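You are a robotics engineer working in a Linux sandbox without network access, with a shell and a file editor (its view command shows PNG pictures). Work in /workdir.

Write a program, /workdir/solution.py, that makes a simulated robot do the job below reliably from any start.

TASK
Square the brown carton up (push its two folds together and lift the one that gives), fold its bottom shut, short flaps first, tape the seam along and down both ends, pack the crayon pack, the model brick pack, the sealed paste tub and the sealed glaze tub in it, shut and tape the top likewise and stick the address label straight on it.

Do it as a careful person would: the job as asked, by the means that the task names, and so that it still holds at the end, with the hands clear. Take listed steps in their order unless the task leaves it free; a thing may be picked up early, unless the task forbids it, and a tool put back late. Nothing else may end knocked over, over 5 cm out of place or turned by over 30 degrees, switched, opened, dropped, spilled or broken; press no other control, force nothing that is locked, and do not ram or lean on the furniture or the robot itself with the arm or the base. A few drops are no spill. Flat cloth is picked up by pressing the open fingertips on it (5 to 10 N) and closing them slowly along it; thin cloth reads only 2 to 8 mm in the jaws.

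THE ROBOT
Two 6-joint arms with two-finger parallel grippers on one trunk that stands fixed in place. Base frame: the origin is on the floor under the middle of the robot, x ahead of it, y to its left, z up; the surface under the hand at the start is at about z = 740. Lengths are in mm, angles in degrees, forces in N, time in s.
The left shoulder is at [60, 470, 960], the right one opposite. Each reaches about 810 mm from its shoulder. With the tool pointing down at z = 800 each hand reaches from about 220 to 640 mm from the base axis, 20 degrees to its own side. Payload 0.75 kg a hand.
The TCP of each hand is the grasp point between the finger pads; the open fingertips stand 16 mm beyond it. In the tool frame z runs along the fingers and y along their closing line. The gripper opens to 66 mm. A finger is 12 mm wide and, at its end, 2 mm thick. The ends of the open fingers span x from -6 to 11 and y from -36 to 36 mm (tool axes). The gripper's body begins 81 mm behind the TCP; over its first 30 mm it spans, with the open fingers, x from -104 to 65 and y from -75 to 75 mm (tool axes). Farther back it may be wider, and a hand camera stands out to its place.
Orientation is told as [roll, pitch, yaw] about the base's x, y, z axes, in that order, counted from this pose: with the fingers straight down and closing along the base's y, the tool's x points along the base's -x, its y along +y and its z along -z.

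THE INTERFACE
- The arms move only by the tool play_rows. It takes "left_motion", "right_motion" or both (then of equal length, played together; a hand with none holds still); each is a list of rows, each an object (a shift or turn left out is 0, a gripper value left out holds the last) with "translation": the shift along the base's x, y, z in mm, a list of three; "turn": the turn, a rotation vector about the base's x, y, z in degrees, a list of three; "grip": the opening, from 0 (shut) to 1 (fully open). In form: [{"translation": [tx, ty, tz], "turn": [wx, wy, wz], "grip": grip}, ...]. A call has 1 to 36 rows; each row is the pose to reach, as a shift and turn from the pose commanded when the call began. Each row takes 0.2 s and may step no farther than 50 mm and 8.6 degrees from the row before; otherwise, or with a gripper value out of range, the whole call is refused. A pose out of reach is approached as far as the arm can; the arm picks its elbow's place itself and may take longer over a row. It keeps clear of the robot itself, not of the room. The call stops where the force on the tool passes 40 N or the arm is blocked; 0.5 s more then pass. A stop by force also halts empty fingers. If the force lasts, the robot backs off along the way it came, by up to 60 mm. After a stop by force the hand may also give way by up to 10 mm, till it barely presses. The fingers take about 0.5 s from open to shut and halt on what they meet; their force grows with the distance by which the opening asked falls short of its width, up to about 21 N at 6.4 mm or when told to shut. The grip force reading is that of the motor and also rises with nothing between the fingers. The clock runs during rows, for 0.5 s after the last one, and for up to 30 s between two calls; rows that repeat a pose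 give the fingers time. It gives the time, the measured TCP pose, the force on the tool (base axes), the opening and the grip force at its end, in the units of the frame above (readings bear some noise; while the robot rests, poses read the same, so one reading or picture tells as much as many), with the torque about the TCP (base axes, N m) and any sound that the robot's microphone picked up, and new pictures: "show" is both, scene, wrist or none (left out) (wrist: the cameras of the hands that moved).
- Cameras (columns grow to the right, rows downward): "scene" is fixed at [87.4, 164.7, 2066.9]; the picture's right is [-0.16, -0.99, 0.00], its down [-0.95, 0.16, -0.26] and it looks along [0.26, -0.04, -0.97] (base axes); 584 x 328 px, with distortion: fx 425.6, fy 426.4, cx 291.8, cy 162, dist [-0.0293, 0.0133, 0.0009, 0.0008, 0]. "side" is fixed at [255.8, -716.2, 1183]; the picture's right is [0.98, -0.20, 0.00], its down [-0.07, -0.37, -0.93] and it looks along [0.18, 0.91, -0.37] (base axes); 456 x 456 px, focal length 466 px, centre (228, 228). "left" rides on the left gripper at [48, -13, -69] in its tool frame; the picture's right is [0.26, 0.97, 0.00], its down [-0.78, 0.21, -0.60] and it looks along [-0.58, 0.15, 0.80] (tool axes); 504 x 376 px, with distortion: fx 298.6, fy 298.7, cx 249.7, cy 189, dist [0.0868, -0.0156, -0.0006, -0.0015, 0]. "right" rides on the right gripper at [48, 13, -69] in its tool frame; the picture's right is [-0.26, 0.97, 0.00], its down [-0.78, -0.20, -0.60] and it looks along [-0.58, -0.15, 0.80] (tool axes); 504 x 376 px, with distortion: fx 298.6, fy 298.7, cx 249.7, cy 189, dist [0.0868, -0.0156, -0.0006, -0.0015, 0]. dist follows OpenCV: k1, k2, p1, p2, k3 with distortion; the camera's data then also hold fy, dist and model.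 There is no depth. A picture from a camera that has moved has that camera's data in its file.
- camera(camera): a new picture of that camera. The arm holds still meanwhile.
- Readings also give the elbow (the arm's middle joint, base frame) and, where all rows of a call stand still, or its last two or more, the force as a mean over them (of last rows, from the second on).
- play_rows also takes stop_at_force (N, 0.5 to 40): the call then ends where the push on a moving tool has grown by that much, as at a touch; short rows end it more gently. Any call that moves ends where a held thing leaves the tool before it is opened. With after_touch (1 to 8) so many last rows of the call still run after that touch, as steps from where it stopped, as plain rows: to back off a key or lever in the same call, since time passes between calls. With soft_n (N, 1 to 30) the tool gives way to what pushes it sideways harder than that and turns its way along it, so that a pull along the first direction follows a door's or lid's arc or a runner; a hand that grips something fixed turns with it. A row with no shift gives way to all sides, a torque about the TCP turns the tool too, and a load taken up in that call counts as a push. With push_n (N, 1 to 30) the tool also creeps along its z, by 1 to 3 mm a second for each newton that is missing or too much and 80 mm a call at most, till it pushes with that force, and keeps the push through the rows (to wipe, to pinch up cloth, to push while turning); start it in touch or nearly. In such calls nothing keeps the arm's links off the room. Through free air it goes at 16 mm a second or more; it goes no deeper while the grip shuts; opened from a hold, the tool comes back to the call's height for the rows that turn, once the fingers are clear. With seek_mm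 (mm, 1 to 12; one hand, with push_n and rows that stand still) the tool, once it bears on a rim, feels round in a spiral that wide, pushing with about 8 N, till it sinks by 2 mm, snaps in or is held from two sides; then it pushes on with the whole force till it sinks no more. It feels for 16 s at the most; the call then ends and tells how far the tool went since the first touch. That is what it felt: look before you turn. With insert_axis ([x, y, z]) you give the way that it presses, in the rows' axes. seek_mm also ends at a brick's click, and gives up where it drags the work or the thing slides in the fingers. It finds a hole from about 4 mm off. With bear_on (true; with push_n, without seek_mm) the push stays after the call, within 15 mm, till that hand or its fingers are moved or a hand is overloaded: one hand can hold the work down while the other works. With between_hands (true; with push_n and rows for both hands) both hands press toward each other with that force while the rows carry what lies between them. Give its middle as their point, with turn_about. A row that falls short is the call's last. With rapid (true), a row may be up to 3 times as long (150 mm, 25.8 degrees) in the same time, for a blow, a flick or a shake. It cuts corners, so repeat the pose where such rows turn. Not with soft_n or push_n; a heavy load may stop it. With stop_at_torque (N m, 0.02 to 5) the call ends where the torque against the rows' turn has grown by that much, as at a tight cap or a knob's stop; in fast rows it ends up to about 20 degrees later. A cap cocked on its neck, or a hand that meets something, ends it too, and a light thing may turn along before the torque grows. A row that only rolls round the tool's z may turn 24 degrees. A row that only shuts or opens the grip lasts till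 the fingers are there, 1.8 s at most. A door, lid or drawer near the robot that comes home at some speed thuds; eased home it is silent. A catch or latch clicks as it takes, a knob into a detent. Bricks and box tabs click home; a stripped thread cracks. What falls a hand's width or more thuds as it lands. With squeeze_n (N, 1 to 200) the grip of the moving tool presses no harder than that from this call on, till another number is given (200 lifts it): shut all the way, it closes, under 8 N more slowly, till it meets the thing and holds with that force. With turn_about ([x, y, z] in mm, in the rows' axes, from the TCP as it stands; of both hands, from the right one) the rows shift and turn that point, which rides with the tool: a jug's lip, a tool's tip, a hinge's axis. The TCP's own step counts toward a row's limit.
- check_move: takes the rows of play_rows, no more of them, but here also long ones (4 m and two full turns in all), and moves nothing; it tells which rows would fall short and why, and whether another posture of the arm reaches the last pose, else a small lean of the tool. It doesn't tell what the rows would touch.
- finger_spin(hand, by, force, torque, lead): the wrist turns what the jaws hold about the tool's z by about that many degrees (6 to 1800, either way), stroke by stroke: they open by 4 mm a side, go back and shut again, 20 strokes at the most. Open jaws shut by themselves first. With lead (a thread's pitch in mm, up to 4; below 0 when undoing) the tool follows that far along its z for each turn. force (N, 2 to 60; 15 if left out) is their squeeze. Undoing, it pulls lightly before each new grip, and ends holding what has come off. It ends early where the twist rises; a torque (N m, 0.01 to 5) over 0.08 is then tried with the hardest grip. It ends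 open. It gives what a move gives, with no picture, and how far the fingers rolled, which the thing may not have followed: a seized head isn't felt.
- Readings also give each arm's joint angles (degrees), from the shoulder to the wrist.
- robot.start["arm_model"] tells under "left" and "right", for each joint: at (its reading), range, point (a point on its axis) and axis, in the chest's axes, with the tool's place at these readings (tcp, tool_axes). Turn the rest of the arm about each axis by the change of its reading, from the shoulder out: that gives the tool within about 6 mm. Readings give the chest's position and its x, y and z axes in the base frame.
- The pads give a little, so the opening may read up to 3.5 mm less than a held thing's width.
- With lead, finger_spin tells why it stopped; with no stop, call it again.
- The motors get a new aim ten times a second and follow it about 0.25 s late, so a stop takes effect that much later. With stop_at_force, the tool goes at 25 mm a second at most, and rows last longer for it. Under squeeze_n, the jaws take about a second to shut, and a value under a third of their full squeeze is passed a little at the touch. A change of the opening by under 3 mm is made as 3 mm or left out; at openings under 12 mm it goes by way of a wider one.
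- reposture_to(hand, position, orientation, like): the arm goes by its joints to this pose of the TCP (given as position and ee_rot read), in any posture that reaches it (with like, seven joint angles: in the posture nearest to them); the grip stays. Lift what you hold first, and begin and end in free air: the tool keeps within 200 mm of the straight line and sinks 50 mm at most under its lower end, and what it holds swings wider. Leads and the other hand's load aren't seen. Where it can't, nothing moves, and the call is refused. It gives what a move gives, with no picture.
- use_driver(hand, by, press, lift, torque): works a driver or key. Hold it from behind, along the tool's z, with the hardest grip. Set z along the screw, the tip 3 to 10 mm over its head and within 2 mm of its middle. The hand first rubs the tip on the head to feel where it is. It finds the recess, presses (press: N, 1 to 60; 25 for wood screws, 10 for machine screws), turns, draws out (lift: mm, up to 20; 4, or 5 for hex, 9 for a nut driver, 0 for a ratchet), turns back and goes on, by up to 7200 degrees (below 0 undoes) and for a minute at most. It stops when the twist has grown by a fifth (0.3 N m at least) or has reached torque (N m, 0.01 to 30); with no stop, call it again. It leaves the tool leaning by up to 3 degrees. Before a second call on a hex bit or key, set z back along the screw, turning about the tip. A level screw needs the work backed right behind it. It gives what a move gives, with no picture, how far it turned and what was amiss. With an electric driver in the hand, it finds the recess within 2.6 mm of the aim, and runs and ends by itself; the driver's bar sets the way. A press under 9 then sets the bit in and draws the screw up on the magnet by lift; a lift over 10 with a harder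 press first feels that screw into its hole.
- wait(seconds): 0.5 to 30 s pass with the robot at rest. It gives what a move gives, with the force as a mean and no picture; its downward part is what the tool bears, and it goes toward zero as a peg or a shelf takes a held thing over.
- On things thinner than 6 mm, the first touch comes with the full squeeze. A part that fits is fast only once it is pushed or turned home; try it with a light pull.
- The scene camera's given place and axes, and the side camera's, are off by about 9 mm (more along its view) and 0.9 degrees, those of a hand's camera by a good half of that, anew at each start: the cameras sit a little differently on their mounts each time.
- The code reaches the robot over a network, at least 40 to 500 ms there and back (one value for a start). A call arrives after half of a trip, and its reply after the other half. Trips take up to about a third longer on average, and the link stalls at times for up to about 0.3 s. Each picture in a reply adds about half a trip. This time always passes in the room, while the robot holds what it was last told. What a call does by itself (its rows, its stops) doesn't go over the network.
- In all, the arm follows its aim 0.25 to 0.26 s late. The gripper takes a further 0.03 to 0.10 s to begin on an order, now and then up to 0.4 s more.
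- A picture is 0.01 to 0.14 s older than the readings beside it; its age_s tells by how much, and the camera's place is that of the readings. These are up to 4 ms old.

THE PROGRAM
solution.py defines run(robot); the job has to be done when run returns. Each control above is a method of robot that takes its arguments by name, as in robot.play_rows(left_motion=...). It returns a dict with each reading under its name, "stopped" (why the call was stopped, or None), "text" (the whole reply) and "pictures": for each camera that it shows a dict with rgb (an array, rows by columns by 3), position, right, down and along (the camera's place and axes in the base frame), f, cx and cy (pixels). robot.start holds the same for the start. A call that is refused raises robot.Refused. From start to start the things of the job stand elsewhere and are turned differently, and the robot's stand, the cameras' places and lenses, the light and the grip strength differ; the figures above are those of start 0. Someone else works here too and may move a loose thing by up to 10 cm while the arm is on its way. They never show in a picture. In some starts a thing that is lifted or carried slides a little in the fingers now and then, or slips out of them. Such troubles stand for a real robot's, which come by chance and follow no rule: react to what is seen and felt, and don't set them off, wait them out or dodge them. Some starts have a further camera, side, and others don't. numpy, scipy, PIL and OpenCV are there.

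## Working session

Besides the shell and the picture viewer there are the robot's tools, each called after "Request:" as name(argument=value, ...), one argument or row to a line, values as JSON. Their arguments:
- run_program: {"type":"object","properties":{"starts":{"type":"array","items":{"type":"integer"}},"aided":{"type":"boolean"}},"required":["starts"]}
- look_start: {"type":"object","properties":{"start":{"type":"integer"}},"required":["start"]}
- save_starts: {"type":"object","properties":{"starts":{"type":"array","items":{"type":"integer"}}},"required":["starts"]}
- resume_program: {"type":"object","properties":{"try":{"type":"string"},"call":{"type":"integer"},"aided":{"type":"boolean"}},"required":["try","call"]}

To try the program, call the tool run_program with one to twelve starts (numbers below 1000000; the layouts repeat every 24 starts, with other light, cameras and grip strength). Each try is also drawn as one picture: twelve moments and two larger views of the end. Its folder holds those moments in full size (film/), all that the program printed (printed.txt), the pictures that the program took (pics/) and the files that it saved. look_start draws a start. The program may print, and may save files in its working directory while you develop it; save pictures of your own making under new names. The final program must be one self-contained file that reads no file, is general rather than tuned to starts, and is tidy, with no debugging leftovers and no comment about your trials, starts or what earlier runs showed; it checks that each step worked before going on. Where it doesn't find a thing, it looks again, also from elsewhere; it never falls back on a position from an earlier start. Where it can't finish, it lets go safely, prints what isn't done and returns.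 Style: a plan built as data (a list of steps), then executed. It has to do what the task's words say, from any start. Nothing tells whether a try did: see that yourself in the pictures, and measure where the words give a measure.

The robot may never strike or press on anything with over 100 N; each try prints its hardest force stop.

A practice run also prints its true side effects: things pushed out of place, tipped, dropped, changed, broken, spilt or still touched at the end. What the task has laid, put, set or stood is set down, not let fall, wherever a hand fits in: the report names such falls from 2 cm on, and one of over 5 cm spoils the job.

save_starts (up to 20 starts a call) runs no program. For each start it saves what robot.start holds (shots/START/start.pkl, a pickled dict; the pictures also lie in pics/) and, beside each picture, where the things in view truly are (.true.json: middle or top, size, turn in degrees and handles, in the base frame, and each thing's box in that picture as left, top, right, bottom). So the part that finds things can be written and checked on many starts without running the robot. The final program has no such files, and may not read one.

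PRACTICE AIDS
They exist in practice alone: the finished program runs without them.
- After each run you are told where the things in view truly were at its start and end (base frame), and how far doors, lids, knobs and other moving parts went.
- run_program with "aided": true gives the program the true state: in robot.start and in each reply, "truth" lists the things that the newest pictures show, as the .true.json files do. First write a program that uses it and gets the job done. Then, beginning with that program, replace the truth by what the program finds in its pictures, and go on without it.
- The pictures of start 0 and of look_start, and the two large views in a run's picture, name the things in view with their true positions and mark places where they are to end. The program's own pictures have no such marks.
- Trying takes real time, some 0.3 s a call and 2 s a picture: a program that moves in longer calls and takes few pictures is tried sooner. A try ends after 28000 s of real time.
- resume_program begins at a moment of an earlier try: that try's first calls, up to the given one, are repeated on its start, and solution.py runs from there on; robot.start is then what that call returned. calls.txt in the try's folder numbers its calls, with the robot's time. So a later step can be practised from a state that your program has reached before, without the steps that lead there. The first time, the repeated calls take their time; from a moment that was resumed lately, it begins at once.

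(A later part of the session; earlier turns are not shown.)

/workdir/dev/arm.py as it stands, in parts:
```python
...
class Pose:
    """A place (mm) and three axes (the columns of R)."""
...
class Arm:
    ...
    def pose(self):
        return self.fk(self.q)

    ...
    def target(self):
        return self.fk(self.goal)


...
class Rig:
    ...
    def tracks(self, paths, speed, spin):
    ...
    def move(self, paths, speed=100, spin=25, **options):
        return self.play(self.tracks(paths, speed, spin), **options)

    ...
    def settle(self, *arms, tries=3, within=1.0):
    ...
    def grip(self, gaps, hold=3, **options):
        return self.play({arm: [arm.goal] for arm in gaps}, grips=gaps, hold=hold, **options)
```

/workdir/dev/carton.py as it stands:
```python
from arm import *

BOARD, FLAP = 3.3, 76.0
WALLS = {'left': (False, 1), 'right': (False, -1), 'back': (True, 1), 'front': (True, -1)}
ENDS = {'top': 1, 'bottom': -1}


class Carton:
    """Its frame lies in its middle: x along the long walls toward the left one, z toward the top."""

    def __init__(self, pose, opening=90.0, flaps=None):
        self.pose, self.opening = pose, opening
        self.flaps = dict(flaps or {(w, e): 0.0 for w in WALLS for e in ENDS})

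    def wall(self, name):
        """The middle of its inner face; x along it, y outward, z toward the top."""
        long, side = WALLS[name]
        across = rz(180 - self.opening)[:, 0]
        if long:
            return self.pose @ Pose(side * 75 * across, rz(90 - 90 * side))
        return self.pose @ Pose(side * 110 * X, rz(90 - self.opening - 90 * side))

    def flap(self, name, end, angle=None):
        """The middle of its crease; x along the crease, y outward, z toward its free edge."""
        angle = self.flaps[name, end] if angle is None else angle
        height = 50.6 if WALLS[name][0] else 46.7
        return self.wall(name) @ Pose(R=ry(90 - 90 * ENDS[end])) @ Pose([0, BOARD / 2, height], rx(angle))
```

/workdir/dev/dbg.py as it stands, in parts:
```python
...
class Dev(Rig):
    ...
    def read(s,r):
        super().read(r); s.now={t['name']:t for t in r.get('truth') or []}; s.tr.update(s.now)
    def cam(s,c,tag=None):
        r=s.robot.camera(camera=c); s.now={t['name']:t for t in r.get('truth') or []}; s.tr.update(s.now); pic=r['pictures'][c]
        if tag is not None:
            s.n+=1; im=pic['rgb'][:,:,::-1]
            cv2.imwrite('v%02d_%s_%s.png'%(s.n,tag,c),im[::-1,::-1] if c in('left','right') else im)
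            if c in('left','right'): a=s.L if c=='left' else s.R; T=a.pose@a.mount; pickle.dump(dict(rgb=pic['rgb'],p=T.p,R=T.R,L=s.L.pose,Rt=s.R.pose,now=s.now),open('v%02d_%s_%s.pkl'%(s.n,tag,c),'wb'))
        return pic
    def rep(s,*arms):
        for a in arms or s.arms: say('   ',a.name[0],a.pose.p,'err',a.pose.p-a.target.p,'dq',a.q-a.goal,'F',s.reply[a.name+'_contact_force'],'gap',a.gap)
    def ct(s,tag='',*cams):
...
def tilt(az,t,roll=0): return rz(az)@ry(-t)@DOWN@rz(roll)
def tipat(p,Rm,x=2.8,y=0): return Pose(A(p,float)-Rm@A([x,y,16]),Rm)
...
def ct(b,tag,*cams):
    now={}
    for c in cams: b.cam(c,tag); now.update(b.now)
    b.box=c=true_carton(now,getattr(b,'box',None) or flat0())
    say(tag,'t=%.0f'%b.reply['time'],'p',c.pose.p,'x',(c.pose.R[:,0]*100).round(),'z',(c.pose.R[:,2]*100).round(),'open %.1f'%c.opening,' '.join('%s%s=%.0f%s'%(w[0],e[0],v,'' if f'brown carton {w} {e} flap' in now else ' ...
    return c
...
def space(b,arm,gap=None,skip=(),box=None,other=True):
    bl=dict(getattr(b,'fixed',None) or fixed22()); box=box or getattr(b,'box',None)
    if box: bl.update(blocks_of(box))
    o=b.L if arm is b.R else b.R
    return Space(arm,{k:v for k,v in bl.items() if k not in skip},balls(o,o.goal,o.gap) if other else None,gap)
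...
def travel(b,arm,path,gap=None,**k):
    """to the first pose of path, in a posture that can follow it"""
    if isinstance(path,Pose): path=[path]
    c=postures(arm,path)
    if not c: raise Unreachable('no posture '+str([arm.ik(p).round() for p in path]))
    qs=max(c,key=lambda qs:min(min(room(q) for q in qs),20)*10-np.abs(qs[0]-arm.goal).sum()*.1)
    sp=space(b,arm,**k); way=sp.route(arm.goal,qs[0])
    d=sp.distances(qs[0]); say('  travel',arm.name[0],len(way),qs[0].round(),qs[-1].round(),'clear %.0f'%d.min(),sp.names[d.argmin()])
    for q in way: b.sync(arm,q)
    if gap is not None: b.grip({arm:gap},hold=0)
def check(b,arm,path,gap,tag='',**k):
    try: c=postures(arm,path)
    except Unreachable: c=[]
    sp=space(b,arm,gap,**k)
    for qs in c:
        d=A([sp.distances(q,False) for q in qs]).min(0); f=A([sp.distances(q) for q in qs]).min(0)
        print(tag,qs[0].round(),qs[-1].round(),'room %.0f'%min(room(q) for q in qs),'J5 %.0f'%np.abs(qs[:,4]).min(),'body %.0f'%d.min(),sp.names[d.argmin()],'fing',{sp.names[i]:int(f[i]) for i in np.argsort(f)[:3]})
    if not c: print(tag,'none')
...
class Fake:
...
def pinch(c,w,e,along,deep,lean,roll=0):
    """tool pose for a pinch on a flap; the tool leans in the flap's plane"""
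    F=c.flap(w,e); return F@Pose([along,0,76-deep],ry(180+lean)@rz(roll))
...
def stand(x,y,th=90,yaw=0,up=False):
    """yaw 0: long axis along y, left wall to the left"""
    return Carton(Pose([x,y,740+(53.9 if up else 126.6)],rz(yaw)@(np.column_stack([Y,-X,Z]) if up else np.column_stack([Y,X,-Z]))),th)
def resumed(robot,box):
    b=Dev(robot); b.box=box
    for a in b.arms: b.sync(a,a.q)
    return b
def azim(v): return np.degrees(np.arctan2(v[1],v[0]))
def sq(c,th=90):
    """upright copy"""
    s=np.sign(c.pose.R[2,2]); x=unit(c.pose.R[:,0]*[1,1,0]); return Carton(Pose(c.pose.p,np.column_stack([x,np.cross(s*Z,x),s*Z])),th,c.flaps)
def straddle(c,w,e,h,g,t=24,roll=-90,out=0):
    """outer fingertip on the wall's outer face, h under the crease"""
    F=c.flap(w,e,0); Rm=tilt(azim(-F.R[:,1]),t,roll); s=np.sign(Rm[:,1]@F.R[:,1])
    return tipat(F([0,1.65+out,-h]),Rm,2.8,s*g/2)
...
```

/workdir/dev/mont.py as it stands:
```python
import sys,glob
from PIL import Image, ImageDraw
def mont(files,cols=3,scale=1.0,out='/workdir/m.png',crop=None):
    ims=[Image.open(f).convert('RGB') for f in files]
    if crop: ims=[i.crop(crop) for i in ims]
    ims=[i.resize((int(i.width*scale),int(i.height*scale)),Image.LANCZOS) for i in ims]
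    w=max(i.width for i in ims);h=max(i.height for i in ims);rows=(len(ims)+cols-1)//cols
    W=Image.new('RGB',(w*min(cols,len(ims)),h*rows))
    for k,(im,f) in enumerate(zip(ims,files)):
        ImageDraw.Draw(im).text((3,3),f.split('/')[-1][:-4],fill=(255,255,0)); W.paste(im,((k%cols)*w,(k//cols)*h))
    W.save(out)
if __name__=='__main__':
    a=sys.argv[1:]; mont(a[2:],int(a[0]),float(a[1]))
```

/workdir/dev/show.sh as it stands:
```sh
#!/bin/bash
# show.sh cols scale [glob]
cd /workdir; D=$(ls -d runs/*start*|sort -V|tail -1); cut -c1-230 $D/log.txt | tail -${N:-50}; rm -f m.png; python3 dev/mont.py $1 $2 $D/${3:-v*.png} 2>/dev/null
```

```bash
cd /workdir; ls runs/032_start22; head -3 runs/032_start22/log.txt | cut -c1-200
cat > tmp/t1.py <<'E'
import sys; sys.path.insert(0,'/workdir/dev')
from dbg import *
b=Dev(Fake()); L,R=b.arms
for yaw,x,y in((17,430,-105),):
  c=b.box=stand(x,y,90,yaw); e='bottom'
  for w in('left','right'): c.flaps[w,e]=140
  for arm,w in((L,'left'),(R,'right')):
    for roll in(90,-90): b.check(arm,[straddle(c,w,e,-60,60,24,roll),straddle(c,w,e,38,60,24,roll),straddle(c,w,e,38,20,24,roll)],40,f'{w} {roll}',other=False)
  for w in('left','right'): c.flaps[w,e]=90
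  # long flaps sideways
  for arm,w,az in((R,'back',90+yaw),(L,'front',-90+yaw)):
    for da in(0,20,40):
     for t in(35,45):
      for roll in(0,180):
        s=1 if arm is L else -1
        P=lambda a:tipat(c.flap(w,e,a)([0,4.5,55]),tilt(az+da*(1 if arm is L else 1),t,roll))
        b.check(arm,[P(0),P(45),P(92)],0,f'{w} da{da} t{t} r{roll}',other=False)
E
python3 tmp/t1.py | cut -c1-200
```

```text
calls.txt
film
film.png
log.txt
pics
printed.txt
solution.py
v01_start_scene.png
v02_start_side.png
v03_turned_scene.png
v04_turned_side.png
v05_10_scene.png
v06_20_scene.png
v07_35_scene.png
v08_35_side.png
v09_50_scene.png
v10_70_scene.png
v11_90_scene.png
v12_95_scene.png
v13_95_side.png
v14_end_side.png
v15_end_scene.png
start t=306 p [420.5 -65.4 866.4] x [ -2. 100.   0.] z [   0.    0. -100.] open 88.9 lt=0? lb=73 rt=-0 rb=70 bt=2 bb=-1 ft=0? fb=-1 rms 0.2
  travel r 2 [ 30.  35.  48.  30.  82. -57.] [ 48.  15.  90. -23.  55.  64.] clear 35 ('back', 'bottom')
turned t=326 p [438.  -59.2 866.4] x [100.   1.  -0.] z [  -0.    0. -100.] open 88.9 lt=0? lb=73 rt=-0 rb=70 bt=0 bb=-1 ft=0? fb=-1 rms 0.3
left 90 [  52.   37.   50.    6.   75. -113.] [  51.   36.   72.    9.   54. -118.] room 31 J5 54 body 6 ('front', 'bottom') fing {'left': -4, ('left', 'bottom'): -3, ('front', 'bottom'): 5}
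left 90 [  52.   37.   50. -174.  -68.   67.] [  51.   36.   72. -171.  -47.   62.] room 1 J5 47 body 6 ('front', 'bottom') fing {'left': -4, ('left', 'bottom'): -3, ('front', 'bottom'): 5}
left -90 [52. 37. 49.  6. 75. 66.] [51. 36. 71.  9. 55. 61.] room 31 J5 55 body 6 ('back', 'bottom') fing {'left': -4, ('left', 'bottom'): -3, ('back', 'bottom'): 5}
left -90 [  52.   37.   49. -174.  -68. -114.] [  51.   36.   71. -171.  -47. -119.] room 1 J5 47 body 6 ('back', 'bottom') fing {'left': -4, ('left', 'bottom'): -3, ('back', 'bottom'): 5}
right 90 [24. 22. 75. 28. 80.  7.] [22. 27. 87. 30. 65. -3.] room 43 J5 65 body 6 ('back', 'bottom') fing {'right': -4, ('right', 'bottom'): -3, ('back', 'bottom'): 5}
right -90 [  24.   20.   76. -152.  -81.    7.] [  22.   26.   89. -150.  -66.   -3.] room 23 J5 66 body 6 ('front', 'bottom') fing {'right': -4, ('right', 'bottom'): -3, ('front', 'bottom'): 5}
back da0 t35 r0 [ 28.  44.  43.  38.  85. -75.] [ 30.  31.  76.  41.  68. -86.] room 26 J5 68 body 3 ('back', 'bottom') fing {('back', 'bottom'): -6, ('right', 'bottom'): 23, ('front', 'bottom'): 24}
back da0 t35 r0 [  28.   44.   43. -142.  -86.  105.] [  30.   31.   76. -139.  -69.   94.] room 19 J5 69 body 3 ('back', 'bottom') fing {('back', 'bottom'): -6, ('right', 'bottom'): 23, ('front', 'bo
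back da0 t35 r180 [ 28.  43.  44.  38.  85. 104.] [29. 31. 77. 41. 68. 93.] room 27 J5 68 body 0 ('back', 'bottom') fing {('back', 'bottom'): -7, ('right', 'bottom'): 19, ('front', 'bottom'): 23}
back da0 t35 r180 [  28.   43.   44. -142.  -86.  -76.] [  29.   31.   77. -139.  -69.  -87.] room 19 J5 69 body 0 ('back', 'bottom') fing {('back', 'bottom'): -7, ('right', 'bottom'): 19, ('front', '
back da0 t45 r0 [ 25.  42.  51.  49.  81. -83.] [ 26.  31.  80.  52.  67. -96.] room 28 J5 67 body -9 ('back', 'bottom') fing {('back', 'bottom'): -8, ('right', 'bottom'): 18, ('front', 'bottom'): 20}
back da0 t45 r0 [  25.   42.   51. -131.  -82.   97.] [  26.   31.   80. -128.  -69.   84.] room 23 J5 69 body -9 ('back', 'bottom') fing {('back', 'bottom'): -8, ('right', 'bottom'): 18, ('front', 'b
back da0 t45 r180 [25. 42. 52. 49. 81. 97.] [26. 31. 81. 53. 67. 83.] room 28 J5 67 body -12 ('back', 'bottom') fing {('back', 'bottom'): -12, ('right', 'bottom'): 15, ('front', 'bottom'): 19}
back da0 t45 r180 [  25.   42.   52. -131.  -82.  -83.] [  26.   31.   81. -127.  -68.  -97.] room 23 J5 68 body -12 ('back', 'bottom') fing {('back', 'bottom'): -12, ('right', 'bottom'): 15, ('front'
back da20 t35 r0 none
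back da20 t35 r180 none
back da20 t45 r0 none
back da20 t45 r180 none
back da40 t35 r0 none
back da40 t35 r180 none
back da40 t45 r0 none
back da40 t45 r180 none
front da0 t35 r0 [ 62.  45.  41.   5.  64. -14.] [ 56.  50.  41.   9.  60. -22.] room 20 J5 60 body 3 ('front', 'bottom') fing {('front', 'bottom'): -6, ('left', 'bottom'): 23, ('back', 'bottom'): 24}
front da0 t35 r180 [ 62.  43.  44.   5.  62. 165.] [ 56.  49.  44.  10.  58. 157.] room 10 J5 58 body 0 ('front', 'bottom') fing {('front', 'bottom'): -7, ('left', 'bottom'): 19, ('back', 'bottom'): 2
front da0 t35 r180 [  62.   43.   44. -175.  -55.  -15.] [  56.   49.   44. -170.  -50.  -23.] room 0 J5 50 body 0 ('front', 'bottom') fing {('front', 'bottom'): -7, ('left', 'bottom'): 19, ('back', '
front da0 t45 r0 [ 61.  37.  60.  11.  43. -20.] [ 55.  43.  59.  19.  40. -32.] room 27 J5 40 body -9 ('front', 'bottom') fing {('front', 'bottom'): -8, ('left', 'bottom'): 18, ('back', 'bottom'): 20
front da0 t45 r0 [  61.   37.   60. -169.  -36.  160.] [  55.   43.   59. -161.  -33.  148.] room 6 J5 33 body -9 ('front', 'bottom') fing {('front', 'bottom'): -8, ('left', 'bottom'): 18, ('back', 'b
front da0 t45 r180 [ 61.  36.  63.  12.  42. 159.] [ 55.  42.  61.  20.  39. 147.] room 16 J5 39 body -12 ('front', 'bottom') fing {('front', 'bottom'): -12, ('left', 'bottom'): 15, ('back', 'bottom')
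front da0 t45 r180 [  61.   36.   63. -168.  -35.  -21.] [  55.   42.   61. -160.  -32.  -33.] room 7 J5 32 body -12 ('front', 'bottom') fing {('front', 'bottom'): -12, ('left', 'bottom'): 15, ('back'
front da20 t35 r0 [ 66.  45.  41. -11.  64.  14.] [60. 49. 44. -8. 57.  8.] room 21 J5 57 body -12 ('front', 'bottom') fing {('front', 'bottom'): -11, ('left', 'bottom'): 22, ('right', 'bottom'): 32}
front da20 t35 r0 [  66.   45.   41.  169.  -57. -166.] [  60.   49.   44.  172.  -49. -172.] room 3 J5 49 body -12 ('front', 'bottom') fing {('front', 'bottom'): -11, ('left', 'bottom'): 22, ('right'
front da20 t35 r180 [  66.   43.   44.  -11.   62. -166.] [  60.   47.   47.   -8.   55. -172.] room 3 J5 55 body -12 ('front', 'bottom') fing {('front', 'bottom'): -11, ('left', 'bottom'): 19, ('righ
front da20 t35 r180 [ 66.  43.  44. 169. -55.  14.] [ 60.  47.  47. 172. -47.   8.] room 3 J5 47 body -12 ('front', 'bottom') fing {('front', 'bottom'): -11, ('left', 'bottom'): 19, ('right', 'bottom'
front da20 t45 r0 [ 67.  37.  60. -18.  43.  20.] [ 60.  42.  62. -12.  36.  12.] room 28 J5 36 body -19 ('front', 'bottom') fing {('front', 'bottom'): -19, ('left', 'bottom'): 17, 'front': 21}
front da20 t45 r0 [  67.   37.   60.  162.  -36. -160.] [  60.   42.   62.  168.  -29. -168.] room 7 J5 29 body -19 ('front', 'bottom') fing {('front', 'bottom'): -19, ('left', 'bottom'): 17, 'front':
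front da20 t45 r180 [  67.   36.   62.  -18.   42. -159.] [  60.   41.   64.  -12.   35. -167.] room 8 J5 35 body -16 ('front', 'bottom') fing {('front', 'bottom'): -15, ('left', 'bottom'): 14, 'front
front da20 t45 r180 [ 67.  36.  62. 162. -35.  21.] [ 60.  41.  64. 168. -27.  13.] room 7 J5 27 body -16 ('front', 'bottom') fing {('front', 'bottom'): -15, ('left', 'bottom'): 14, 'front': 15}
front da40 t35 r0 [ 70.  55.  22. -24.  78.  36.] [ 64.  55.  33. -22.  67.  34.] room 14 J5 67 body -19 ('front', 'bottom') fing {('front', 'bottom'): -19, ('left', 'bottom'): 22, ('right', 'bottom')
front da40 t35 r0 [  70.   55.   22.  156.  -71. -144.] [  64.   55.   33.  158.  -59. -146.] room 14 J5 59 body -19 ('front', 'bottom') fing {('front', 'bottom'): -19, ('left', 'bottom'): 22, ('right
front da40 t35 r180 [  70.   51.   29.  -24.   75. -142.] [  64.   53.   37.  -23.   64. -145.] room 17 J5 64 body -11 ('front', 'bottom') fing {('front', 'bottom'): -14, ('left', 'bottom'): 19, 'fron
front da40 t35 r180 [ 70.  51.  29. 156. -68.  38.] [ 64.  53.  37. 157. -57.  35.] room 17 J5 57 body -11 ('front', 'bottom') fing {('front', 'bottom'): -14, ('left', 'bottom'): 19, 'front': 30}
front da40 t45 r0 [ 72.  43.  49. -35.  58.  49.] [ 66.  46.  54. -35.  49.  47.] room 24 J5 49 body -15 ('front', 'bottom') fing {('front', 'bottom'): -14, ('left', 'bottom'): 18, 'front': 20}
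front da40 t45 r0 [  72.   43.   49.  145.  -51. -131.] [  66.   46.   54.  145.  -41. -133.] room 24 J5 41 body -15 ('front', 'bottom') fing {('front', 'bottom'): -14, ('left', 'bottom'): 18, 'front'
front da40 t45 r180 [  72.   42.   51.  -36.   57. -130.] [  66.   45.   56.  -36.   48. -131.] room 25 J5 48 body -13 ('front', 'bottom') fing {('front', 'bottom'): -15, ('left', 'bottom'): 15, 'fron
front da40 t45 r180 [ 72.  42.  51. 144. -50.  50.] [ 66.  45.  56. 144. -40.  49.] room 25 J5 40 body -13 ('front', 'bottom') fing {('front', 'bottom'): -15, ('left', 'bottom'): 15, 'front': 23}
```

```bash
cd /workdir; cat runs/032_start22/solution.py | head -12; cat > solution.py <<'E'
import sys; sys.path.insert(0,'/workdir/dev')
from dbg import *
def run(robot):
    b=resumed(robot,stand(420,-65,90,0)); L,R=b.arms; c=sq(b.ct('start','scene','side')); e='bottom'
    G=pinch(c,'back',e,0,15,30,180); goal=stand(430,-105,90,17); G2=pinch(goal,'back',e,0,15,30,180)
    b.travel(R,[G@Pose([0,0,-45]),G,G2],gap=30); b.move({R:G},speed=50); b.settle(R); b.grip({R:0},hold=4)
    b.move({R:[G+[0,0,3],G2+[0,0,3],G2]},speed=50); b.settle(R); b.grip({R:30}); b.move({R:G2@Pose([0,0,-60])})
    c=sq(b.ct('turned','scene','side'))
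    S=lambda h,g,out=1:{a:straddle(c,w,e,h,g,24,r,out) for a,w,r in((L,'left',-90),(R,'right',90))}
    for a in(R,L): b.travel(a,[S(-60,60)[a],S(38,60)[a]],gap=60)
    b.move(S(-20,60,4)); b.settle(L,R); b.move(S(36,60),speed=30); b.ct('down','scene')
    for g in(50,40,30,24,20):
        b.move(S(37,g),speed=30,grips={L:g,R:g},hold=2); b.ct('g%d'%g,'scene'); b.rep()
    robot.wait(seconds=3); b.move(S(37,60,3),speed=30,grips={L:60,R:60}); b.move(S(-70,60,3)); c=sq(b.ct('free','side','scene'))
    az=azim(c.pose.R[:,0])
    F=lambda ang,out=4.5,r=55:{a:tipat(c.flap(w,e,ang)([0,out,r]),tilt(z,33,0)) for a,w,z in((R,'back',az),(L,'front',az+180))}
    N=lambda ang,f=8:{a:-c.flap(w,e,ang).R[:,1]*f for a,w in((R,'back'),(L,'front'))}
    for a in(R,L): b.travel(a,[F(0,25)[a],F(45)[a],F(92)[a]],gap=0)
    b.move(F(0,12)); b.settle(L,R)
    for ang in(15,30,45,60,75,88):
        b.move(F(ang,4.5*np.cos(np.radians(ang))+1),speed=40,forces=N(ang)); b.ct('a%d'%ang,'scene'); b.rep()
    b.cam('side','both'); robot.wait(seconds=5)
    b.move({a:a.target+[0,0,80] for a in b.arms},forces={L:0*X,R:0*X}); b.ct('free','scene','side')
E
```

```text
import sys; sys.path.insert(0,'/workdir/dev')
from dbg import *
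def run(robot):
    b=resumed(robot,stand(424,-58)); L,R=b.arms; c=b.ct('start','scene','side')
    b.move({L:L.target+[-20,150,30],R:R.target+[0,-20,40]})
    G=pinch(sq(c),'back','bottom',0,15,30,180); end=stand(440,-60,90,-90); G2=end.pose@sq(c).pose.inv()@G
    b.travel(R,[G@Pose([0,0,-60]),G,G2],gap=25); b.move({R:G},speed=50); b.grip({R:0}); b.move({R:[G+[0,0,8],G2+[0,0,8],G2]},speed=60); b.grip({R:25}); b.move({R:G2@Pose([0,0,-60])},speed=50)
    c=b.ct('turned','scene','side'); az=azim(c.pose.R[:,1]); W={L:'front',R:'back'}
    def P(arm,a,r=58,t=45,out=2): return tipat(sq(c).flap(W[arm],'bottom',a)([0,out,r]),tilt(az+(180 if arm is R else 0),t,180),7)
    def go(a,f=1,**k): b.move({m:P(m,a,**k) for m in b.arms},speed=40,forces={m:-sq(c).flap(W[m],'bottom',a).R[:,1]*6*f for m in b.arms})
    for m in b.arms: b.travel(m,[P(m,0,out=25),P(m,0),P(m,90)],gap=60)
    go(0,0)
```

Request:
resume_program(
  try="035_start22",
  call=166,
  aided=true,
)

```text
start 22: the program crashed; ended at 352 s after 44 calls; force stops 0; side effects: none; picture: runs/036_start22/film.png
truly, at the start (base frame, mm): crayon pack middle [305.0, 290.0, 758.0], turned -90.0 degrees; brown carton inside top [350.0, -10.0, 818.0], turned -90.0 degrees; model brick pack middle [395.0, 200.0, 765.0], turned -90.0 degrees; sealed paste tub middle [395.0, 310.0, 768.0], turned -90.0 degrees; sealed glaze tub middle [305.0, 182.0, 767.0], turned -90.0 degrees; address label middle [529.0, 245.0, 815.0], turned -90.0 degrees; label feeder middle [555.0, 245.0, 777.0], turned -90.0 degrees; brown carton left bottom flap middle [310.0, 25.0, 748.0], turned to 0.0 degrees (shut 90.0, open 0.0); brown carton front bottom flap middle [306.0, -10.0, 742.0], turned to 0.0 degrees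 (shut 90.0, open 0.0); brown carton left wall middle [395.0, 25.0, 748.0], turned to 2.0 degrees (shut 90.0, open 0.0); order parts board middle [350.0, 250.0, 744.0], turned -90.0 degrees; brown carton back wall middle [395.0, -160.0, 751.0], turned to 178.0 degrees (shut 90.0, open 0.0); brown carton back bottom flap middle [306.0, -160.0, 751.0], turned to 0.0 degrees (shut 90.0, open 0.0); brown carton left top flap middle [480.0, 25.0, 748.0], turned to 0.0 degrees (shut 90.0, open 0.0); brown carton front top flap middle [484.0, -10.0, 742.0], turned to 0.0 degrees (shut 90.0, open 0.0); brown carton right bottom flap middle [310.0, -195.0, 744.0], turned to -0.0 degrees (shut 90.0, open 0.0)
truly, at the end (base frame, mm): brown carton middle [357.0, -128.0, 866.0], turned -72.0 degrees; crayon pack middle [305.0, 290.0, 758.0], turned -90.0 degrees; brown carton inside top [430.0, -105.0, 911.0], turned -72.0 degrees; model brick pack middle [395.0, 200.0, 765.0], turned -90.0 degrees; sealed paste tub middle [395.0, 310.0, 768.0], turned -90.0 degrees; sealed glaze tub middle [305.0, 182.0, 767.0], turned -90.0 degrees; address label middle [529.0, 245.0, 815.0], turned -90.0 degrees; brown carton left bottom flap middle [407.0, -35.0, 916.0], turned to 86.3 degrees (shut 90.0, open 0.0); brown carton right bottom flap middle [453.0, -175.0, 914.0], turned to 89.1 degrees (shut 90.0, open 0.0); brown carton back bottom flap middle [504.0, -82.0, 955.0], turned to -0.1 degrees (shut 90.0, open 0.0); brown carton front bottom flap middle [357.0, -129.0, 955.0], turned to -0.7 degrees (shut 90.0, open 0.0); brown carton left wall middle [396.0, 1.0, 866.0], turned to 89.5 degrees (shut 90.0, open 0.0); brown carton right wall middle [465.0, -211.0, 866.0], turned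 to 89.5 degrees (shut 90.0, open 0.0); brown carton back wall middle [504.0, -82.0, 866.0], turned to 90.5 degrees (shut 90.0, open 0.0); brown carton left top flap middle [396.0, 1.0, 782.0], turned to 0.4 degrees (shut 90.0, open 0.0); brown carton right top flap middle [465.0, -212.0, 782.0], turned to -0.0 degrees (shut 90.0, open 0.0)
truly, parts that move: brown carton left bottom flap turns from 90 (shut) to 0 (open) degrees: 0 at the start, 0 to 147.2 on the way, 86.3 at the end; brown carton front bottom flap turns from 90 (shut) to 0 (open) degrees: 0 at the start, -0.7 to 0 on the way, -0.7 at the end; brown carton left wall turns from 90 (shut) to 0 (open) degrees: 2 at the start, 2 to 89.7 on the way, 89.5 at the end; brown carton back wall turns from 90 (shut) to 0 (open) degrees: 178 at the start, 90.3 to 178 on the way, 90.5 at the end; brown carton back bottom flap turns from 90 (shut) to 0 (open) degrees: 0 at the start, -1.9 to 0.2 on the way, -0.1 at the end; brown carton left top flap turns from 90 (shut) to 0 (open) degrees: 0 at the start, 0 to 0.4 on the way, 0.4 at the end; brown carton front top flap turns from 90 (shut) to 0 (open) degrees: 0 at the start, 0 to 1.1 on the way, 1.1 at the end; brown carton right bottom flap turns from 90 (shut) to 0 (open) degrees: -0 at the start, -0 to 149.9 on the way, 89.1 at the end
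STOP stopped in row 3 (left hand): the held thing left the tool; the commanded pose is now the measured one
STOP stopped in row 3 (right hand): the held thing left the tool; the commanded pose is now the measured one
STOP stopped in row 3 (left hand): the held thing left the tool; the commanded pose is now the measured one
STOP stopped in row 2 (left hand): the held thing left the tool; the commanded pose is now the measured one
Traceback (most recent call last):
  File "solution.py", line 18, in run
    for a in(R,L): b.travel(a,[F(0,25)[a],F(45)[a],F(92)[a]],gap=0)
                   ~~~~~~~~^^^^^^^^^^^^^^^^^^^^^^^^^^^^^^^^^^^^^^^^
  File "/workdir/dev/dbg.py", line 118, in travel
    c=postures(arm,path)
  File "/workdir/dev/dbg.py", line 110, in postures
    out=[]; q=arm.ik(path[0]);
              ~~~~~~^^^^^^^^^
  File "/workdir/dev/arm.py", line 138, in ik
    return self.solve(self.base(self.error).inv() @ pose, near + self.error[:6]) - self.error[:6]
           ~~~~~~~~~~^^^^^^^^^^^^^^^^^^^^^^^^^^^^^^^^^^^^^^^^^^^^^^^^^^^^^^^^^^^
  File "/workdir/dev/arm.py", line 116, in solve
    raise Unreachable(self.name)
arm.Unreachable: right
```

```bash
cd /workdir; dev/show.sh 3 0.8 'v*_[bf][or]*_side.png'
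```

```text
start t=306 p [420.5 -65.4 866.4] x [ -2. 100.   0.] z [   0.    0. -100.] open 88.9 lt=0? lb=73 rt=-0 rb=70 bt=2 bb=-1 ft=0? fb=-1 rms 0.2
  travel r 2 [ 31.  36.  49.  30.  80. -57.] [ 30.  44.  42.  33.  85. -73.] clear 30 ('back', 'bottom')
turned t=326 p [ 430.4 -104.7  866.4] x [-30.  95.   0.] z [   0.    0. -100.] open 88.7 lt=0 lb=73 rt=-0? rb=70 bt=1 bb=-0 ft=0? fb=-1 rms 0.2
  travel r 2 [24. 22. 74. 28. 81.  7.] [24. 27. 86. 30. 66. -0.] clear 56 ('right', 'bottom')
  travel l 2 [52. 37. 50.  6. 75. 67.] [52. 39. 65.  8. 58. 64.] clear 56 ('left', 'bottom')
down t=337 p [ 430.3 -104.4  866.4] x [-30.  95.   0.] z [   0.    0. -100.] open 88.6 lt=0 lb=98 rt=-0 rb=102 bt=1? bb=-0 ft=0? fb=-1 rms 0.2
g50 t=339 p [ 430.4 -105.4  866.4] x [-31.  95.   0.] z [   0.    0. -100.] open 88.7 lt=0 lb=109 rt=-0 rb=110 bt=1? bb=-0 ft=0? fb=-1 rms 0.2
    l [404.9 -12.5 902.5] err [ 1.3 -2.   1.6] dq [ 0.   0.2 -0.7 -0.1  0.1  0.2] F [10.2, -13.0, -0.1] gap 50.4
    r [ 463.6 -197.4  902.9] err [ 1.1 -0.1  2. ] dq [-0.2 -0.1 -0.2  0.2  0.2  0.1] F [2.1, 0.3, 6.7] gap 49.0
g40 t=340 p [ 430.9 -104.6  866.4] x [-31.  95.   0.] z [   0.    0. -100.] open 88.9 lt=0 lb=119 rt=-0 rb=118 bt=1? bb=-0 ft=0? fb=-1 rms 0.3
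    l [403.5  -7.5 901.1] err [0. 0. 0.] dq [0. 0. 0. 0. 0. 0.] F [-0.2, -0.1, 1.1] gap 39.1
    r [ 465.5 -200.4  901.5] err [0. 0. 0.] dq [0. 0. 0. 0. 0. 0.] F [4.4, 0.6, 2.8] gap 40.7
g30 t=342 p [ 430.3 -105.3  866.4] x [-31.  95.  -0.] z [   0.    0. -100.] open 89.5 lt=0 lb=132 rt=-0 rb=134 bt=1? bb=-0 ft=0? fb=-1 rms 0.2
    l [401.7  -3.9 899.1] err [0. 0. 0.] dq [0. 0. 0. 0. 0. 0.] F [0.6, 0.2, 0.7] gap 29.9
    r [ 466.4 -205.8  898.6] err [0. 0. 0.] dq [0. 0. 0. 0. 0. 0.] F [4.7, 1.4, 2.4] gap 29.2
g24 t=344 p [ 430.5 -106.   866.4] x [-31.  95.  -0.] z [  -0.   -0. -100.] open 89.7 lt=0 lb=139 rt=-0 rb=146 bt=1? bb=-0 ft=0? fb=-1 rms 0.2
    l [401.8  -2.2 898.5] err [0. 0. 0.] dq [0. 0. 0. 0. 0. 0.] F [-1.2, 0.4, 1.1] gap 25.1
    r [ 467.2 -209.7  897.3] err [0. 0. 0.] dq [0. 0. 0. 0. 0. 0.] F [5.3, 1.5, 2.3] gap 22.3
g20 t=345 p [ 429.6 -104.5  866.4] x [-31.  95.   0.] z [  -0.    0. -100.] open 89.6 lt=0 lb=145 rt=-0 rb=150 bt=1? bb=-0 ft=0? fb=-1 rms 0.2
    l [400.3   0.  897.5] err [0. 0. 0.] dq [0. 0. 0. 0. 0. 0.] F [-1.7, 3.1, 1.3] gap 21.9
    r [ 466.9 -208.9  896.3] err [0. 0. 0.] dq [0. 0. 0. 0. 0. 0.] F [6.1, 1.9, 1.7] gap 20.5
free t=352 p [ 430.5 -105.3  866.4] x [-31.  95.  -0.] z [  -0.   -0. -100.] open 89.5 lt=0 lb=86 rt=-0 rb=89 bt=1? bb=-0 ft=0? fb=-1 rms 0.2
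```

```bash
cd /workdir; cat > dev/dry.py <<'E'
"""python3 dev/dry.py : runs solution.py with ideal arms, no physics"""
import sys,os; os.chdir('/workdir/tmp'); sys.path[:0]=['/workdir/dev','/workdir']
import dbg; from dbg import *
dbg.LOG=sys.stdout
def play(s,tracks,grips=None,**k):
    for a,t in tracks.items(): a.goal=a.q=t[-1]
    for a,g in (grips or {}).items(): a.gap=g
    return True
def sync(s,a,q): a.goal=a.q=q
Dev.play=play; Dev.sync=sync; Dev.cam=lambda *a,**k:None; Dev.rep=lambda *a:None
def ct(b,tag,*c):
    print('-',tag); b.box=getattr(b,'expect',None) or b.box; return b.box
Dev.ct=ct
F=Fake(); F.wait=lambda **k:None
import solution; solution.run(F)
E
cat > solution.py <<'E'
import sys; sys.path.insert(0,'/workdir/dev')
from dbg import *
def run(robot):
    b=resumed(robot,stand(430,-105,90,17)); L,R=b.arms; e='bottom'; b.box.flaps['left',e]=b.box.flaps['right',e]=88; c=sq(b.ct('start','scene','side'))
    az=azim(c.pose.R[:,0])
    F=lambda ang,out=4.5,r=62:{a:tipat(c.flap(w,e,ang)([0,out,r]),tilt(z,40,0)) for a,w,z in((R,'back',az),(L,'front',az+180))}
    N=lambda ang,f=7.5:{a:-c.flap(w,e,ang).R[:,1]*f for a,w in((R,'back'),(L,'front'))}
    for a in(R,L): b.travel(a,[F(0,16)[a]+[0,0,0],F(45)[a],F(92)[a]],gap=0)
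    b.move(F(0,12)); b.settle(L,R)
    for ang in(15,30,45,60,75,88):
        b.move(F(ang,4.5*np.cos(np.radians(ang))+1,62-ang/8),speed=40,forces=N(ang)); b.ct('a%d'%ang,'scene'); b.rep()
    b.cam('side','both'); robot.wait(seconds=5)
    b.move({a:a.target@Pose([0,0,-90]) for a in b.arms},forces={L:0*X,R:0*X}); b.ct('free','scene','side')
E
python3 dev/dry.py; tail -1 runs/036_start22/calls.txt
```

```text
- start
  travel r 2 [ 26.  47.  38.  43.  87. -76.] [ 28.  30.  80.  47.  67. -92.] clear 13 ('back', 'bottom')
  travel l 2 [ 63.  39.  52.   6.  53. -15.] [ 55.  47.  50.  14.  50. -27.] clear 13 ('front', 'bottom')
- a15
- a30
- a45
- a60
- a75
- a88
- free
210 352.0 s camera
```

Request:
resume_program(
  try="036_start22",
  call=210,
  aided=true,
)

```text
start 22: the program ran to its end; ended at 381 s after 31 calls; force stops 1, the hardest at 40 N; side effects: carton back bottom is still touched; picture: runs/037_start22/film.png
truly, at the start (base frame, mm): crayon pack middle [305.0, 290.0, 758.0], turned -90.0 degrees; brown carton inside top [350.0, -10.0, 818.0], turned -90.0 degrees; model brick pack middle [395.0, 200.0, 765.0], turned -90.0 degrees; sealed paste tub middle [395.0, 310.0, 768.0], turned -90.0 degrees; sealed glaze tub middle [305.0, 182.0, 767.0], turned -90.0 degrees; address label middle [529.0, 245.0, 815.0], turned -90.0 degrees; label feeder middle [555.0, 245.0, 777.0], turned -90.0 degrees; brown carton left bottom flap middle [310.0, 25.0, 748.0], turned to 0.0 degrees (shut 90.0, open 0.0); brown carton front bottom flap middle [306.0, -10.0, 742.0], turned to 0.0 degrees (shut 90.0, open 0.0); brown carton left wall middle [395.0, 25.0, 748.0], turned to 2.0 degrees (shut 90.0, open 0.0); order parts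 board middle [350.0, 250.0, 744.0], turned -90.0 degrees; brown carton back wall middle [395.0, -160.0, 751.0], turned to 178.0 degrees (shut 90.0, open 0.0); brown carton back bottom flap middle [306.0, -160.0, 751.0], turned to 0.0 degrees (shut 90.0, open 0.0); brown carton left top flap middle [480.0, 25.0, 748.0], turned to 0.0 degrees (shut 90.0, open 0.0); brown carton front top flap middle [484.0, -10.0, 742.0], turned to 0.0 degrees (shut 90.0, open 0.0); brown carton right bottom flap middle [310.0, -195.0, 744.0], turned to -0.0 degrees (shut 90.0, open 0.0)
truly, at the end (base frame, mm): brown carton middle [347.0, -195.0, 903.0], turned -74.0 degrees; crayon pack middle [305.0, 290.0, 758.0], turned -90.0 degrees; brown carton inside top [414.0, -175.0, 958.0], turned -74.0 degrees; model brick pack middle [395.0, 200.0, 765.0], turned -90.0 degrees; sealed paste tub middle [395.0, 310.0, 768.0], turned -90.0 degrees; sealed glaze tub middle [305.0, 182.0, 767.0], turned -90.0 degrees; address label middle [529.0, 245.0, 815.0], turned -90.0 degrees; brown carton back bottom flap middle [484.0, -160.0, 1012.0], turned to -2.0 degrees (shut 90.0, open 0.0); brown carton left bottom flap middle [392.0, -108.0, 960.0], turned to 89.4 degrees (shut 90.0, open 0.0); brown carton left wall middle [389.0, -69.0, 913.0], turned to 87.4 degrees (shut 90.0, open 0.0); brown carton back wall middle [494.0, -158.0, 924.0], turned to 92.6 degrees (shut 90.0, open 0.0); brown carton right bottom flap middle [437.0, -248.0, 961.0], turned to 89.2 degrees (shut 90.0, open 0.0); brown carton front bottom flap middle [364.0, -189.0, 983.0], turned to 48.4 degrees (shut 90.0, open 0.0); brown carton left top flap middle [400.0, -67.0, 829.0], turned to 0.4 degrees (shut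 90.0, open 0.0); brown carton right wall middle [452.0, -284.0, 915.0], turned to 87.4 degrees (shut 90.0, open 0.0); brown carton back top flap middle [511.0, -154.0, 837.0], turned to -7.5 degrees (shut 90.0, open 0.0)
truly, parts that move: brown carton left bottom flap turns from 90 (shut) to 0 (open) degrees: 0 at the start, 0 to 147.2 on the way, 89.4 at the end; brown carton front bottom flap turns from 90 (shut) to 0 (open) degrees: 0 at the start, -15.3 to 85.7 on the way, 48.4 at the end; brown carton left wall turns from 90 (shut) to 0 (open) degrees: 2 at the start, 2 to 92.4 on the way, 87.4 at the end; brown carton back wall turns from 90 (shut) to 0 (open) degrees: 178 at the start, 87.6 to 178 on the way, 92.6 at the end; brown carton back bottom flap turns from 90 (shut) to 0 (open) degrees: 0 at the start, -2 to 12.7 on the way, -2 at the end; brown carton left top flap turns from 90 (shut) to 0 (open) degrees: 0 at the start, 0 to 0.4 on the way, 0.4 at the end; brown carton front top flap turns from 90 (shut) to 0 (open) degrees: 0 at the start, 0 to 11.3 on the way, 2.5 at the end; brown carton right bottom flap turns from 90 (shut) to 0 (open) degrees: -0 at the start, -0 to 149.9 on the way, 89.2 at the end
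STOP stopped in row 2 (right hand): the force on the tool passed its limit at 40 N (the readings are from after the stop); the commanded pose is now the measured one
```

```bash
cd /workdir; dev/show.sh 3 0.8 'v*_[bf][or]*_side.png'
```

```text
start t=354 p [ 430.5 -105.3  866.4] x [-31.  95.  -0.] z [  -0.   -0. -100.] open 89.5 lt=0 lb=86 rt=-0 rb=89 bt=0? bb=-0 ft=0? fb=-1 rms 0.2
  travel r 2 [ 26.  48.  36.  43.  88. -76.] [ 28.  30.  79.  47.  67. -92.] clear 13 ('back', 'bottom')
  travel l 2 [ 63.  40.  51.   5.  54. -13.] [ 55.  47.  50.  13.  49. -25.] clear 13 ('front', 'bottom')
a15 t=368 p [ 427.6 -111.6  869.3] x [-25.  97.  -0.] z [  -4.   -1. -100.] open 91.9 lt=0? lb=86 rt=-0? rb=89 bt=-5 bb=8 ft=1 fb=25 rms 0.2
    l [ 365.  -114.8  974.8] err [  0.1   3.2 -15.8] dq [-0.1  0.6  1.1 -0.4 -0.1  0.7] F [-10.4, 5.3, -3.2] gap 0.0
    r [499.2 -96.2 995. ] err [ 3.2 -3.7  4.4] dq [-0.5 -0.7  0.5  0.1 -0.6 -0.4] F [19.4, 8.0, 8.2] gap 3.0
a30 t=369 p [ 422.5 -114.2  866.5] x [-26.  96.  -0.] z [  -0.   -0. -100.] open 92.0 lt=0? lb=86 rt=-0? rb=89 bt=-5 bb=10 ft=1 fb=31 rms 0.3
    l [ 367.4 -117.   976.8] err [-11.3  -3.4  -7.2] dq [ 1.   0.1  0.7 -0.   0.2  0.6] F [-15.6, 12.7, 1.4] gap 0.0
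    r [487.  -99.9 994.2] err [ 4.7 -2.9 10.3] dq [-0.5 -1.2  0.2  0.1 -0.9 -1.5] F [17.7, 7.3, 11.1] gap 3.5
a45 t=370 p [ 414.6 -117.   865.6] x [-27.  96.   0.] z [  -0.    0. -100.] open 91.8 lt=0 lb=86 rt=-0? rb=89 bt=-5? bb=12 ft=7 fb=58 rms 0.3
    l [ 379.6 -113.7  967.2] err [-10.5  -3.9  -6.7] dq [ 0.9  0.3  0.3 -0.2  0.4  0.6] F [-8.5, 5.2, 5.0] gap 0.0
    r [ 476.4 -103.2  992.9] err [ 5.6 -2.5 19. ] dq [-0.6 -1.9 -0.1  0.5 -0.8 -1.7] F [13.9, 6.9, 17.3] gap 3.9
a60 t=371 p [ 409.3 -118.5  864.9] x [-27.  96.   0.] z [  -1.   -0. -100.] open 91.8 lt=0 lb=88 rt=-0? rb=89 bt=-5? bb=13 ft=11 fb=77 rms 0.3
    l [ 397.3 -104.8  950.6] err [ -1.1   2.3 -10.6] dq [ 0.1  0.4  0.7 -0.5  0.1  0.7] F [-2.2, -1.9, 8.1] gap 0.0
    r [ 471.1 -104.7  991.4] err [ 8.5 -1.3 30.2] dq [-0.8 -2.4 -1.1  0.8 -0.5 -0.9] F [15.6, 6.9, 25.6] gap 3.7
a75 t=372 p [ 404.  -120.1  864.3] x [-27.  96.  -0.] z [  -2.   -1. -100.] open 91.9 lt=0 lb=89 rt=-0? rb=90 bt=-5? bb=10 ft=7 fb=86 rms 0.3
    l [ 399.3 -105.7  939.1] err [-3.6 -0.  -7.7] dq [ 0.3  0.5  0.  -0.4  0.6  0.1] F [-1.7, -1.9, 10.0] gap 0.0
    r [ 470.  -105.4  989.6] err [11.9 -0.5 42.8] dq [-1.1 -3.6 -1.1  1.8 -1.  -1. ] F [15.3, 5.3, 35.3] gap 2.8
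a88 t=374 p [ 404.8 -120.1  865.1] x [-27.  96.  -0.] z [  -2.   -0. -100.] open 91.9 lt=0 lb=89 rt=-0? rb=90 bt=-5? bb=8 ft=4 fb=85 rms 0.3
    l [ 400.6 -105.4  940.9] err [0. 0. 0.] dq [0. 0. 0. 0. 0. 0.] F [-3.1, 5.0, 1.6] gap 0.0
    r [ 471.9 -105.   991.3] err [0. 0. 0.] dq [0. 0. 0. 0. 0. 0.] F [1.5, 0.2, 2.1] gap 2.5
free t=381 p [ 420.5 -176.4  913.9] x [-28.  96.  -1.] z [ 13.   3. -99.] open 87.4 lt=0 lb=90 rt=-0? rb=89 bt=-8 bb=-2 ft=4? fb=48 rms 0.2
```

View /workdir/m.png

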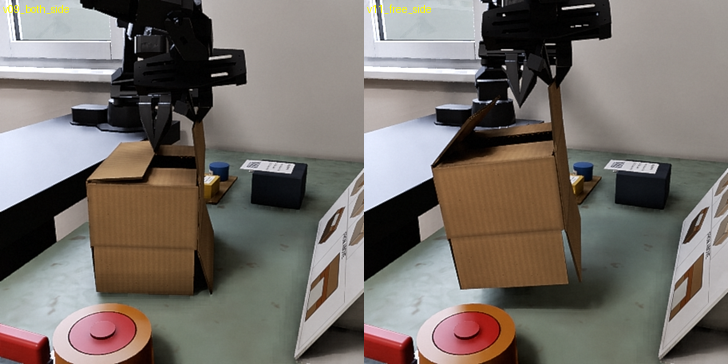

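```bash
cd /workdir; python3 - <<'E'
s=open('dev/dbg.py').read()
s=s.replace("""    for q in way: b.sync(arm,q)
    if gap is not None: b.grip({arm:gap},hold=0)
""","""    if gap is not None: b.grip({arm:gap},hold=3)
    for q in way: b.sync(arm,q)
""").replace("sp=space(b,arm,**k); way","sp=space(b,arm,gap,**k); way")
open('dev/dbg.py','w').write(s)
E
python3 dev/dry.py | head -3
```

```text
- start
  travel r 2 [ 26.  47.  38.  43.  87. -76.] [ 28.  30.  80.  47.  67. -92.] clear 1 ('back', 'bottom')
  travel l 2 [ 63.  39.  52.   6.  53. -15.] [ 55.  47.  50.  14.  50. -27.] clear 1 ('front', 'bottom')Exception ignored on flushing sys.stdout:
BrokenPipeError: [Errno 32] Broken pipe
```

Request:
resume_program(
  try="036_start22",
  call=210,
  aided=true,
)

```text
start 22: the program ran to its end; ended at 383 s after 31 calls; force stops 0; side effects: none; picture: runs/038_start22/film.png
truly, at the start (base frame, mm): crayon pack middle [305.0, 290.0, 758.0], turned -90.0 degrees; brown carton inside top [350.0, -10.0, 818.0], turned -90.0 degrees; model brick pack middle [395.0, 200.0, 765.0], turned -90.0 degrees; sealed paste tub middle [395.0, 310.0, 768.0], turned -90.0 degrees; sealed glaze tub middle [305.0, 182.0, 767.0], turned -90.0 degrees; address label middle [529.0, 245.0, 815.0], turned -90.0 degrees; label feeder middle [555.0, 245.0, 777.0], turned -90.0 degrees; brown carton left bottom flap middle [310.0, 25.0, 748.0], turned to 0.0 degrees (shut 90.0, open 0.0); brown carton front bottom flap middle [306.0, -10.0, 742.0], turned to 0.0 degrees (shut 90.0, open 0.0); brown carton left wall middle [395.0, 25.0, 748.0], turned to 2.0 degrees (shut 90.0, open 0.0); order parts board middle [350.0, 250.0, 744.0], turned -90.0 degrees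; brown carton back wall middle [395.0, -160.0, 751.0], turned to 178.0 degrees (shut 90.0, open 0.0); brown carton back bottom flap middle [306.0, -160.0, 751.0], turned to 0.0 degrees (shut 90.0, open 0.0); brown carton left top flap middle [480.0, 25.0, 748.0], turned to 0.0 degrees (shut 90.0, open 0.0); brown carton front top flap middle [484.0, -10.0, 742.0], turned to 0.0 degrees (shut 90.0, open 0.0); brown carton right bottom flap middle [310.0, -195.0, 744.0], turned to -0.0 degrees (shut 90.0, open 0.0)
truly, at the end (base frame, mm): brown carton middle [351.0, -98.0, 866.0], turned -84.0 degrees; crayon pack middle [305.0, 290.0, 758.0], turned -90.0 degrees; brown carton inside top [427.0, -90.0, 911.0], turned -84.0 degrees; model brick pack middle [395.0, 200.0, 765.0], turned -90.0 degrees; sealed paste tub middle [395.0, 310.0, 768.0], turned -90.0 degrees; sealed glaze tub middle [305.0, 182.0, 767.0], turned -90.0 degrees; address label middle [529.0, 245.0, 815.0], turned -90.0 degrees; brown carton front bottom flap middle [381.0, -95.0, 941.0], turned to 52.2 degrees (shut 90.0, open 0.0); brown carton back bottom flap middle [474.0, -91.0, 941.0], turned to 52.0 degrees (shut 90.0, open 0.0); brown carton left bottom flap middle [418.0, -20.0, 913.0], turned to 89.9 degrees (shut 90.0, open 0.0); brown carton right bottom flap middle [437.0, -166.0, 913.0], turned to 89.9 degrees (shut 90.0, open 0.0); brown carton right wall middle [439.0, -204.0, 866.0], turned to 87.4 degrees (shut 90.0, open 0.0); brown carton left wall middle [416.0, 18.0, 866.0], turned to 87.4 degrees (shut 90.0, open 0.0); brown carton back wall middle [504.0, -88.0, 866.0], turned to 92.6 degrees (shut 90.0, open 0.0); brown carton left top flap middle [416.0, 18.0, 782.0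], turned to 0.4 degrees (shut 90.0, open 0.0); brown carton front top flap middle [351.0, -98.0, 778.0], turned to 0.4 degrees (shut 90.0, open 0.0)
truly, parts that move: brown carton left bottom flap turns from 90 (shut) to 0 (open) degrees: 0 at the start, 0 to 90.2 on the way, 89.9 at the end; brown carton front bottom flap turns from 90 (shut) to 0 (open) degrees: 0 at the start, -0.7 to 90.3 on the way, 52.2 at the end; brown carton left wall turns from 90 (shut) to 0 (open) degrees: 2 at the start, 2 to 91.6 on the way, 87.4 at the end; brown carton back wall turns from 90 (shut) to 0 (open) degrees: 178 at the start, 88.4 to 178 on the way, 92.6 at the end; brown carton back bottom flap turns from 90 (shut) to 0 (open) degrees: 0 at the start, -0.1 to 90.3 on the way, 52 at the end; brown carton left top flap turns from 90 (shut) to 0 (open) degrees: 0 at the start, 0 to 0.4 on the way, 0.4 at the end; brown carton front top flap turns from 90 (shut) to 0 (open) degrees: 0 at the start, -0.6 to 1.3 on the way, 0.4 at the end; brown carton right bottom flap turns from 90 (shut) to 0 (open) degrees: -0 at the start, -0 to 90.2 on the way, 89.9 at the end
```

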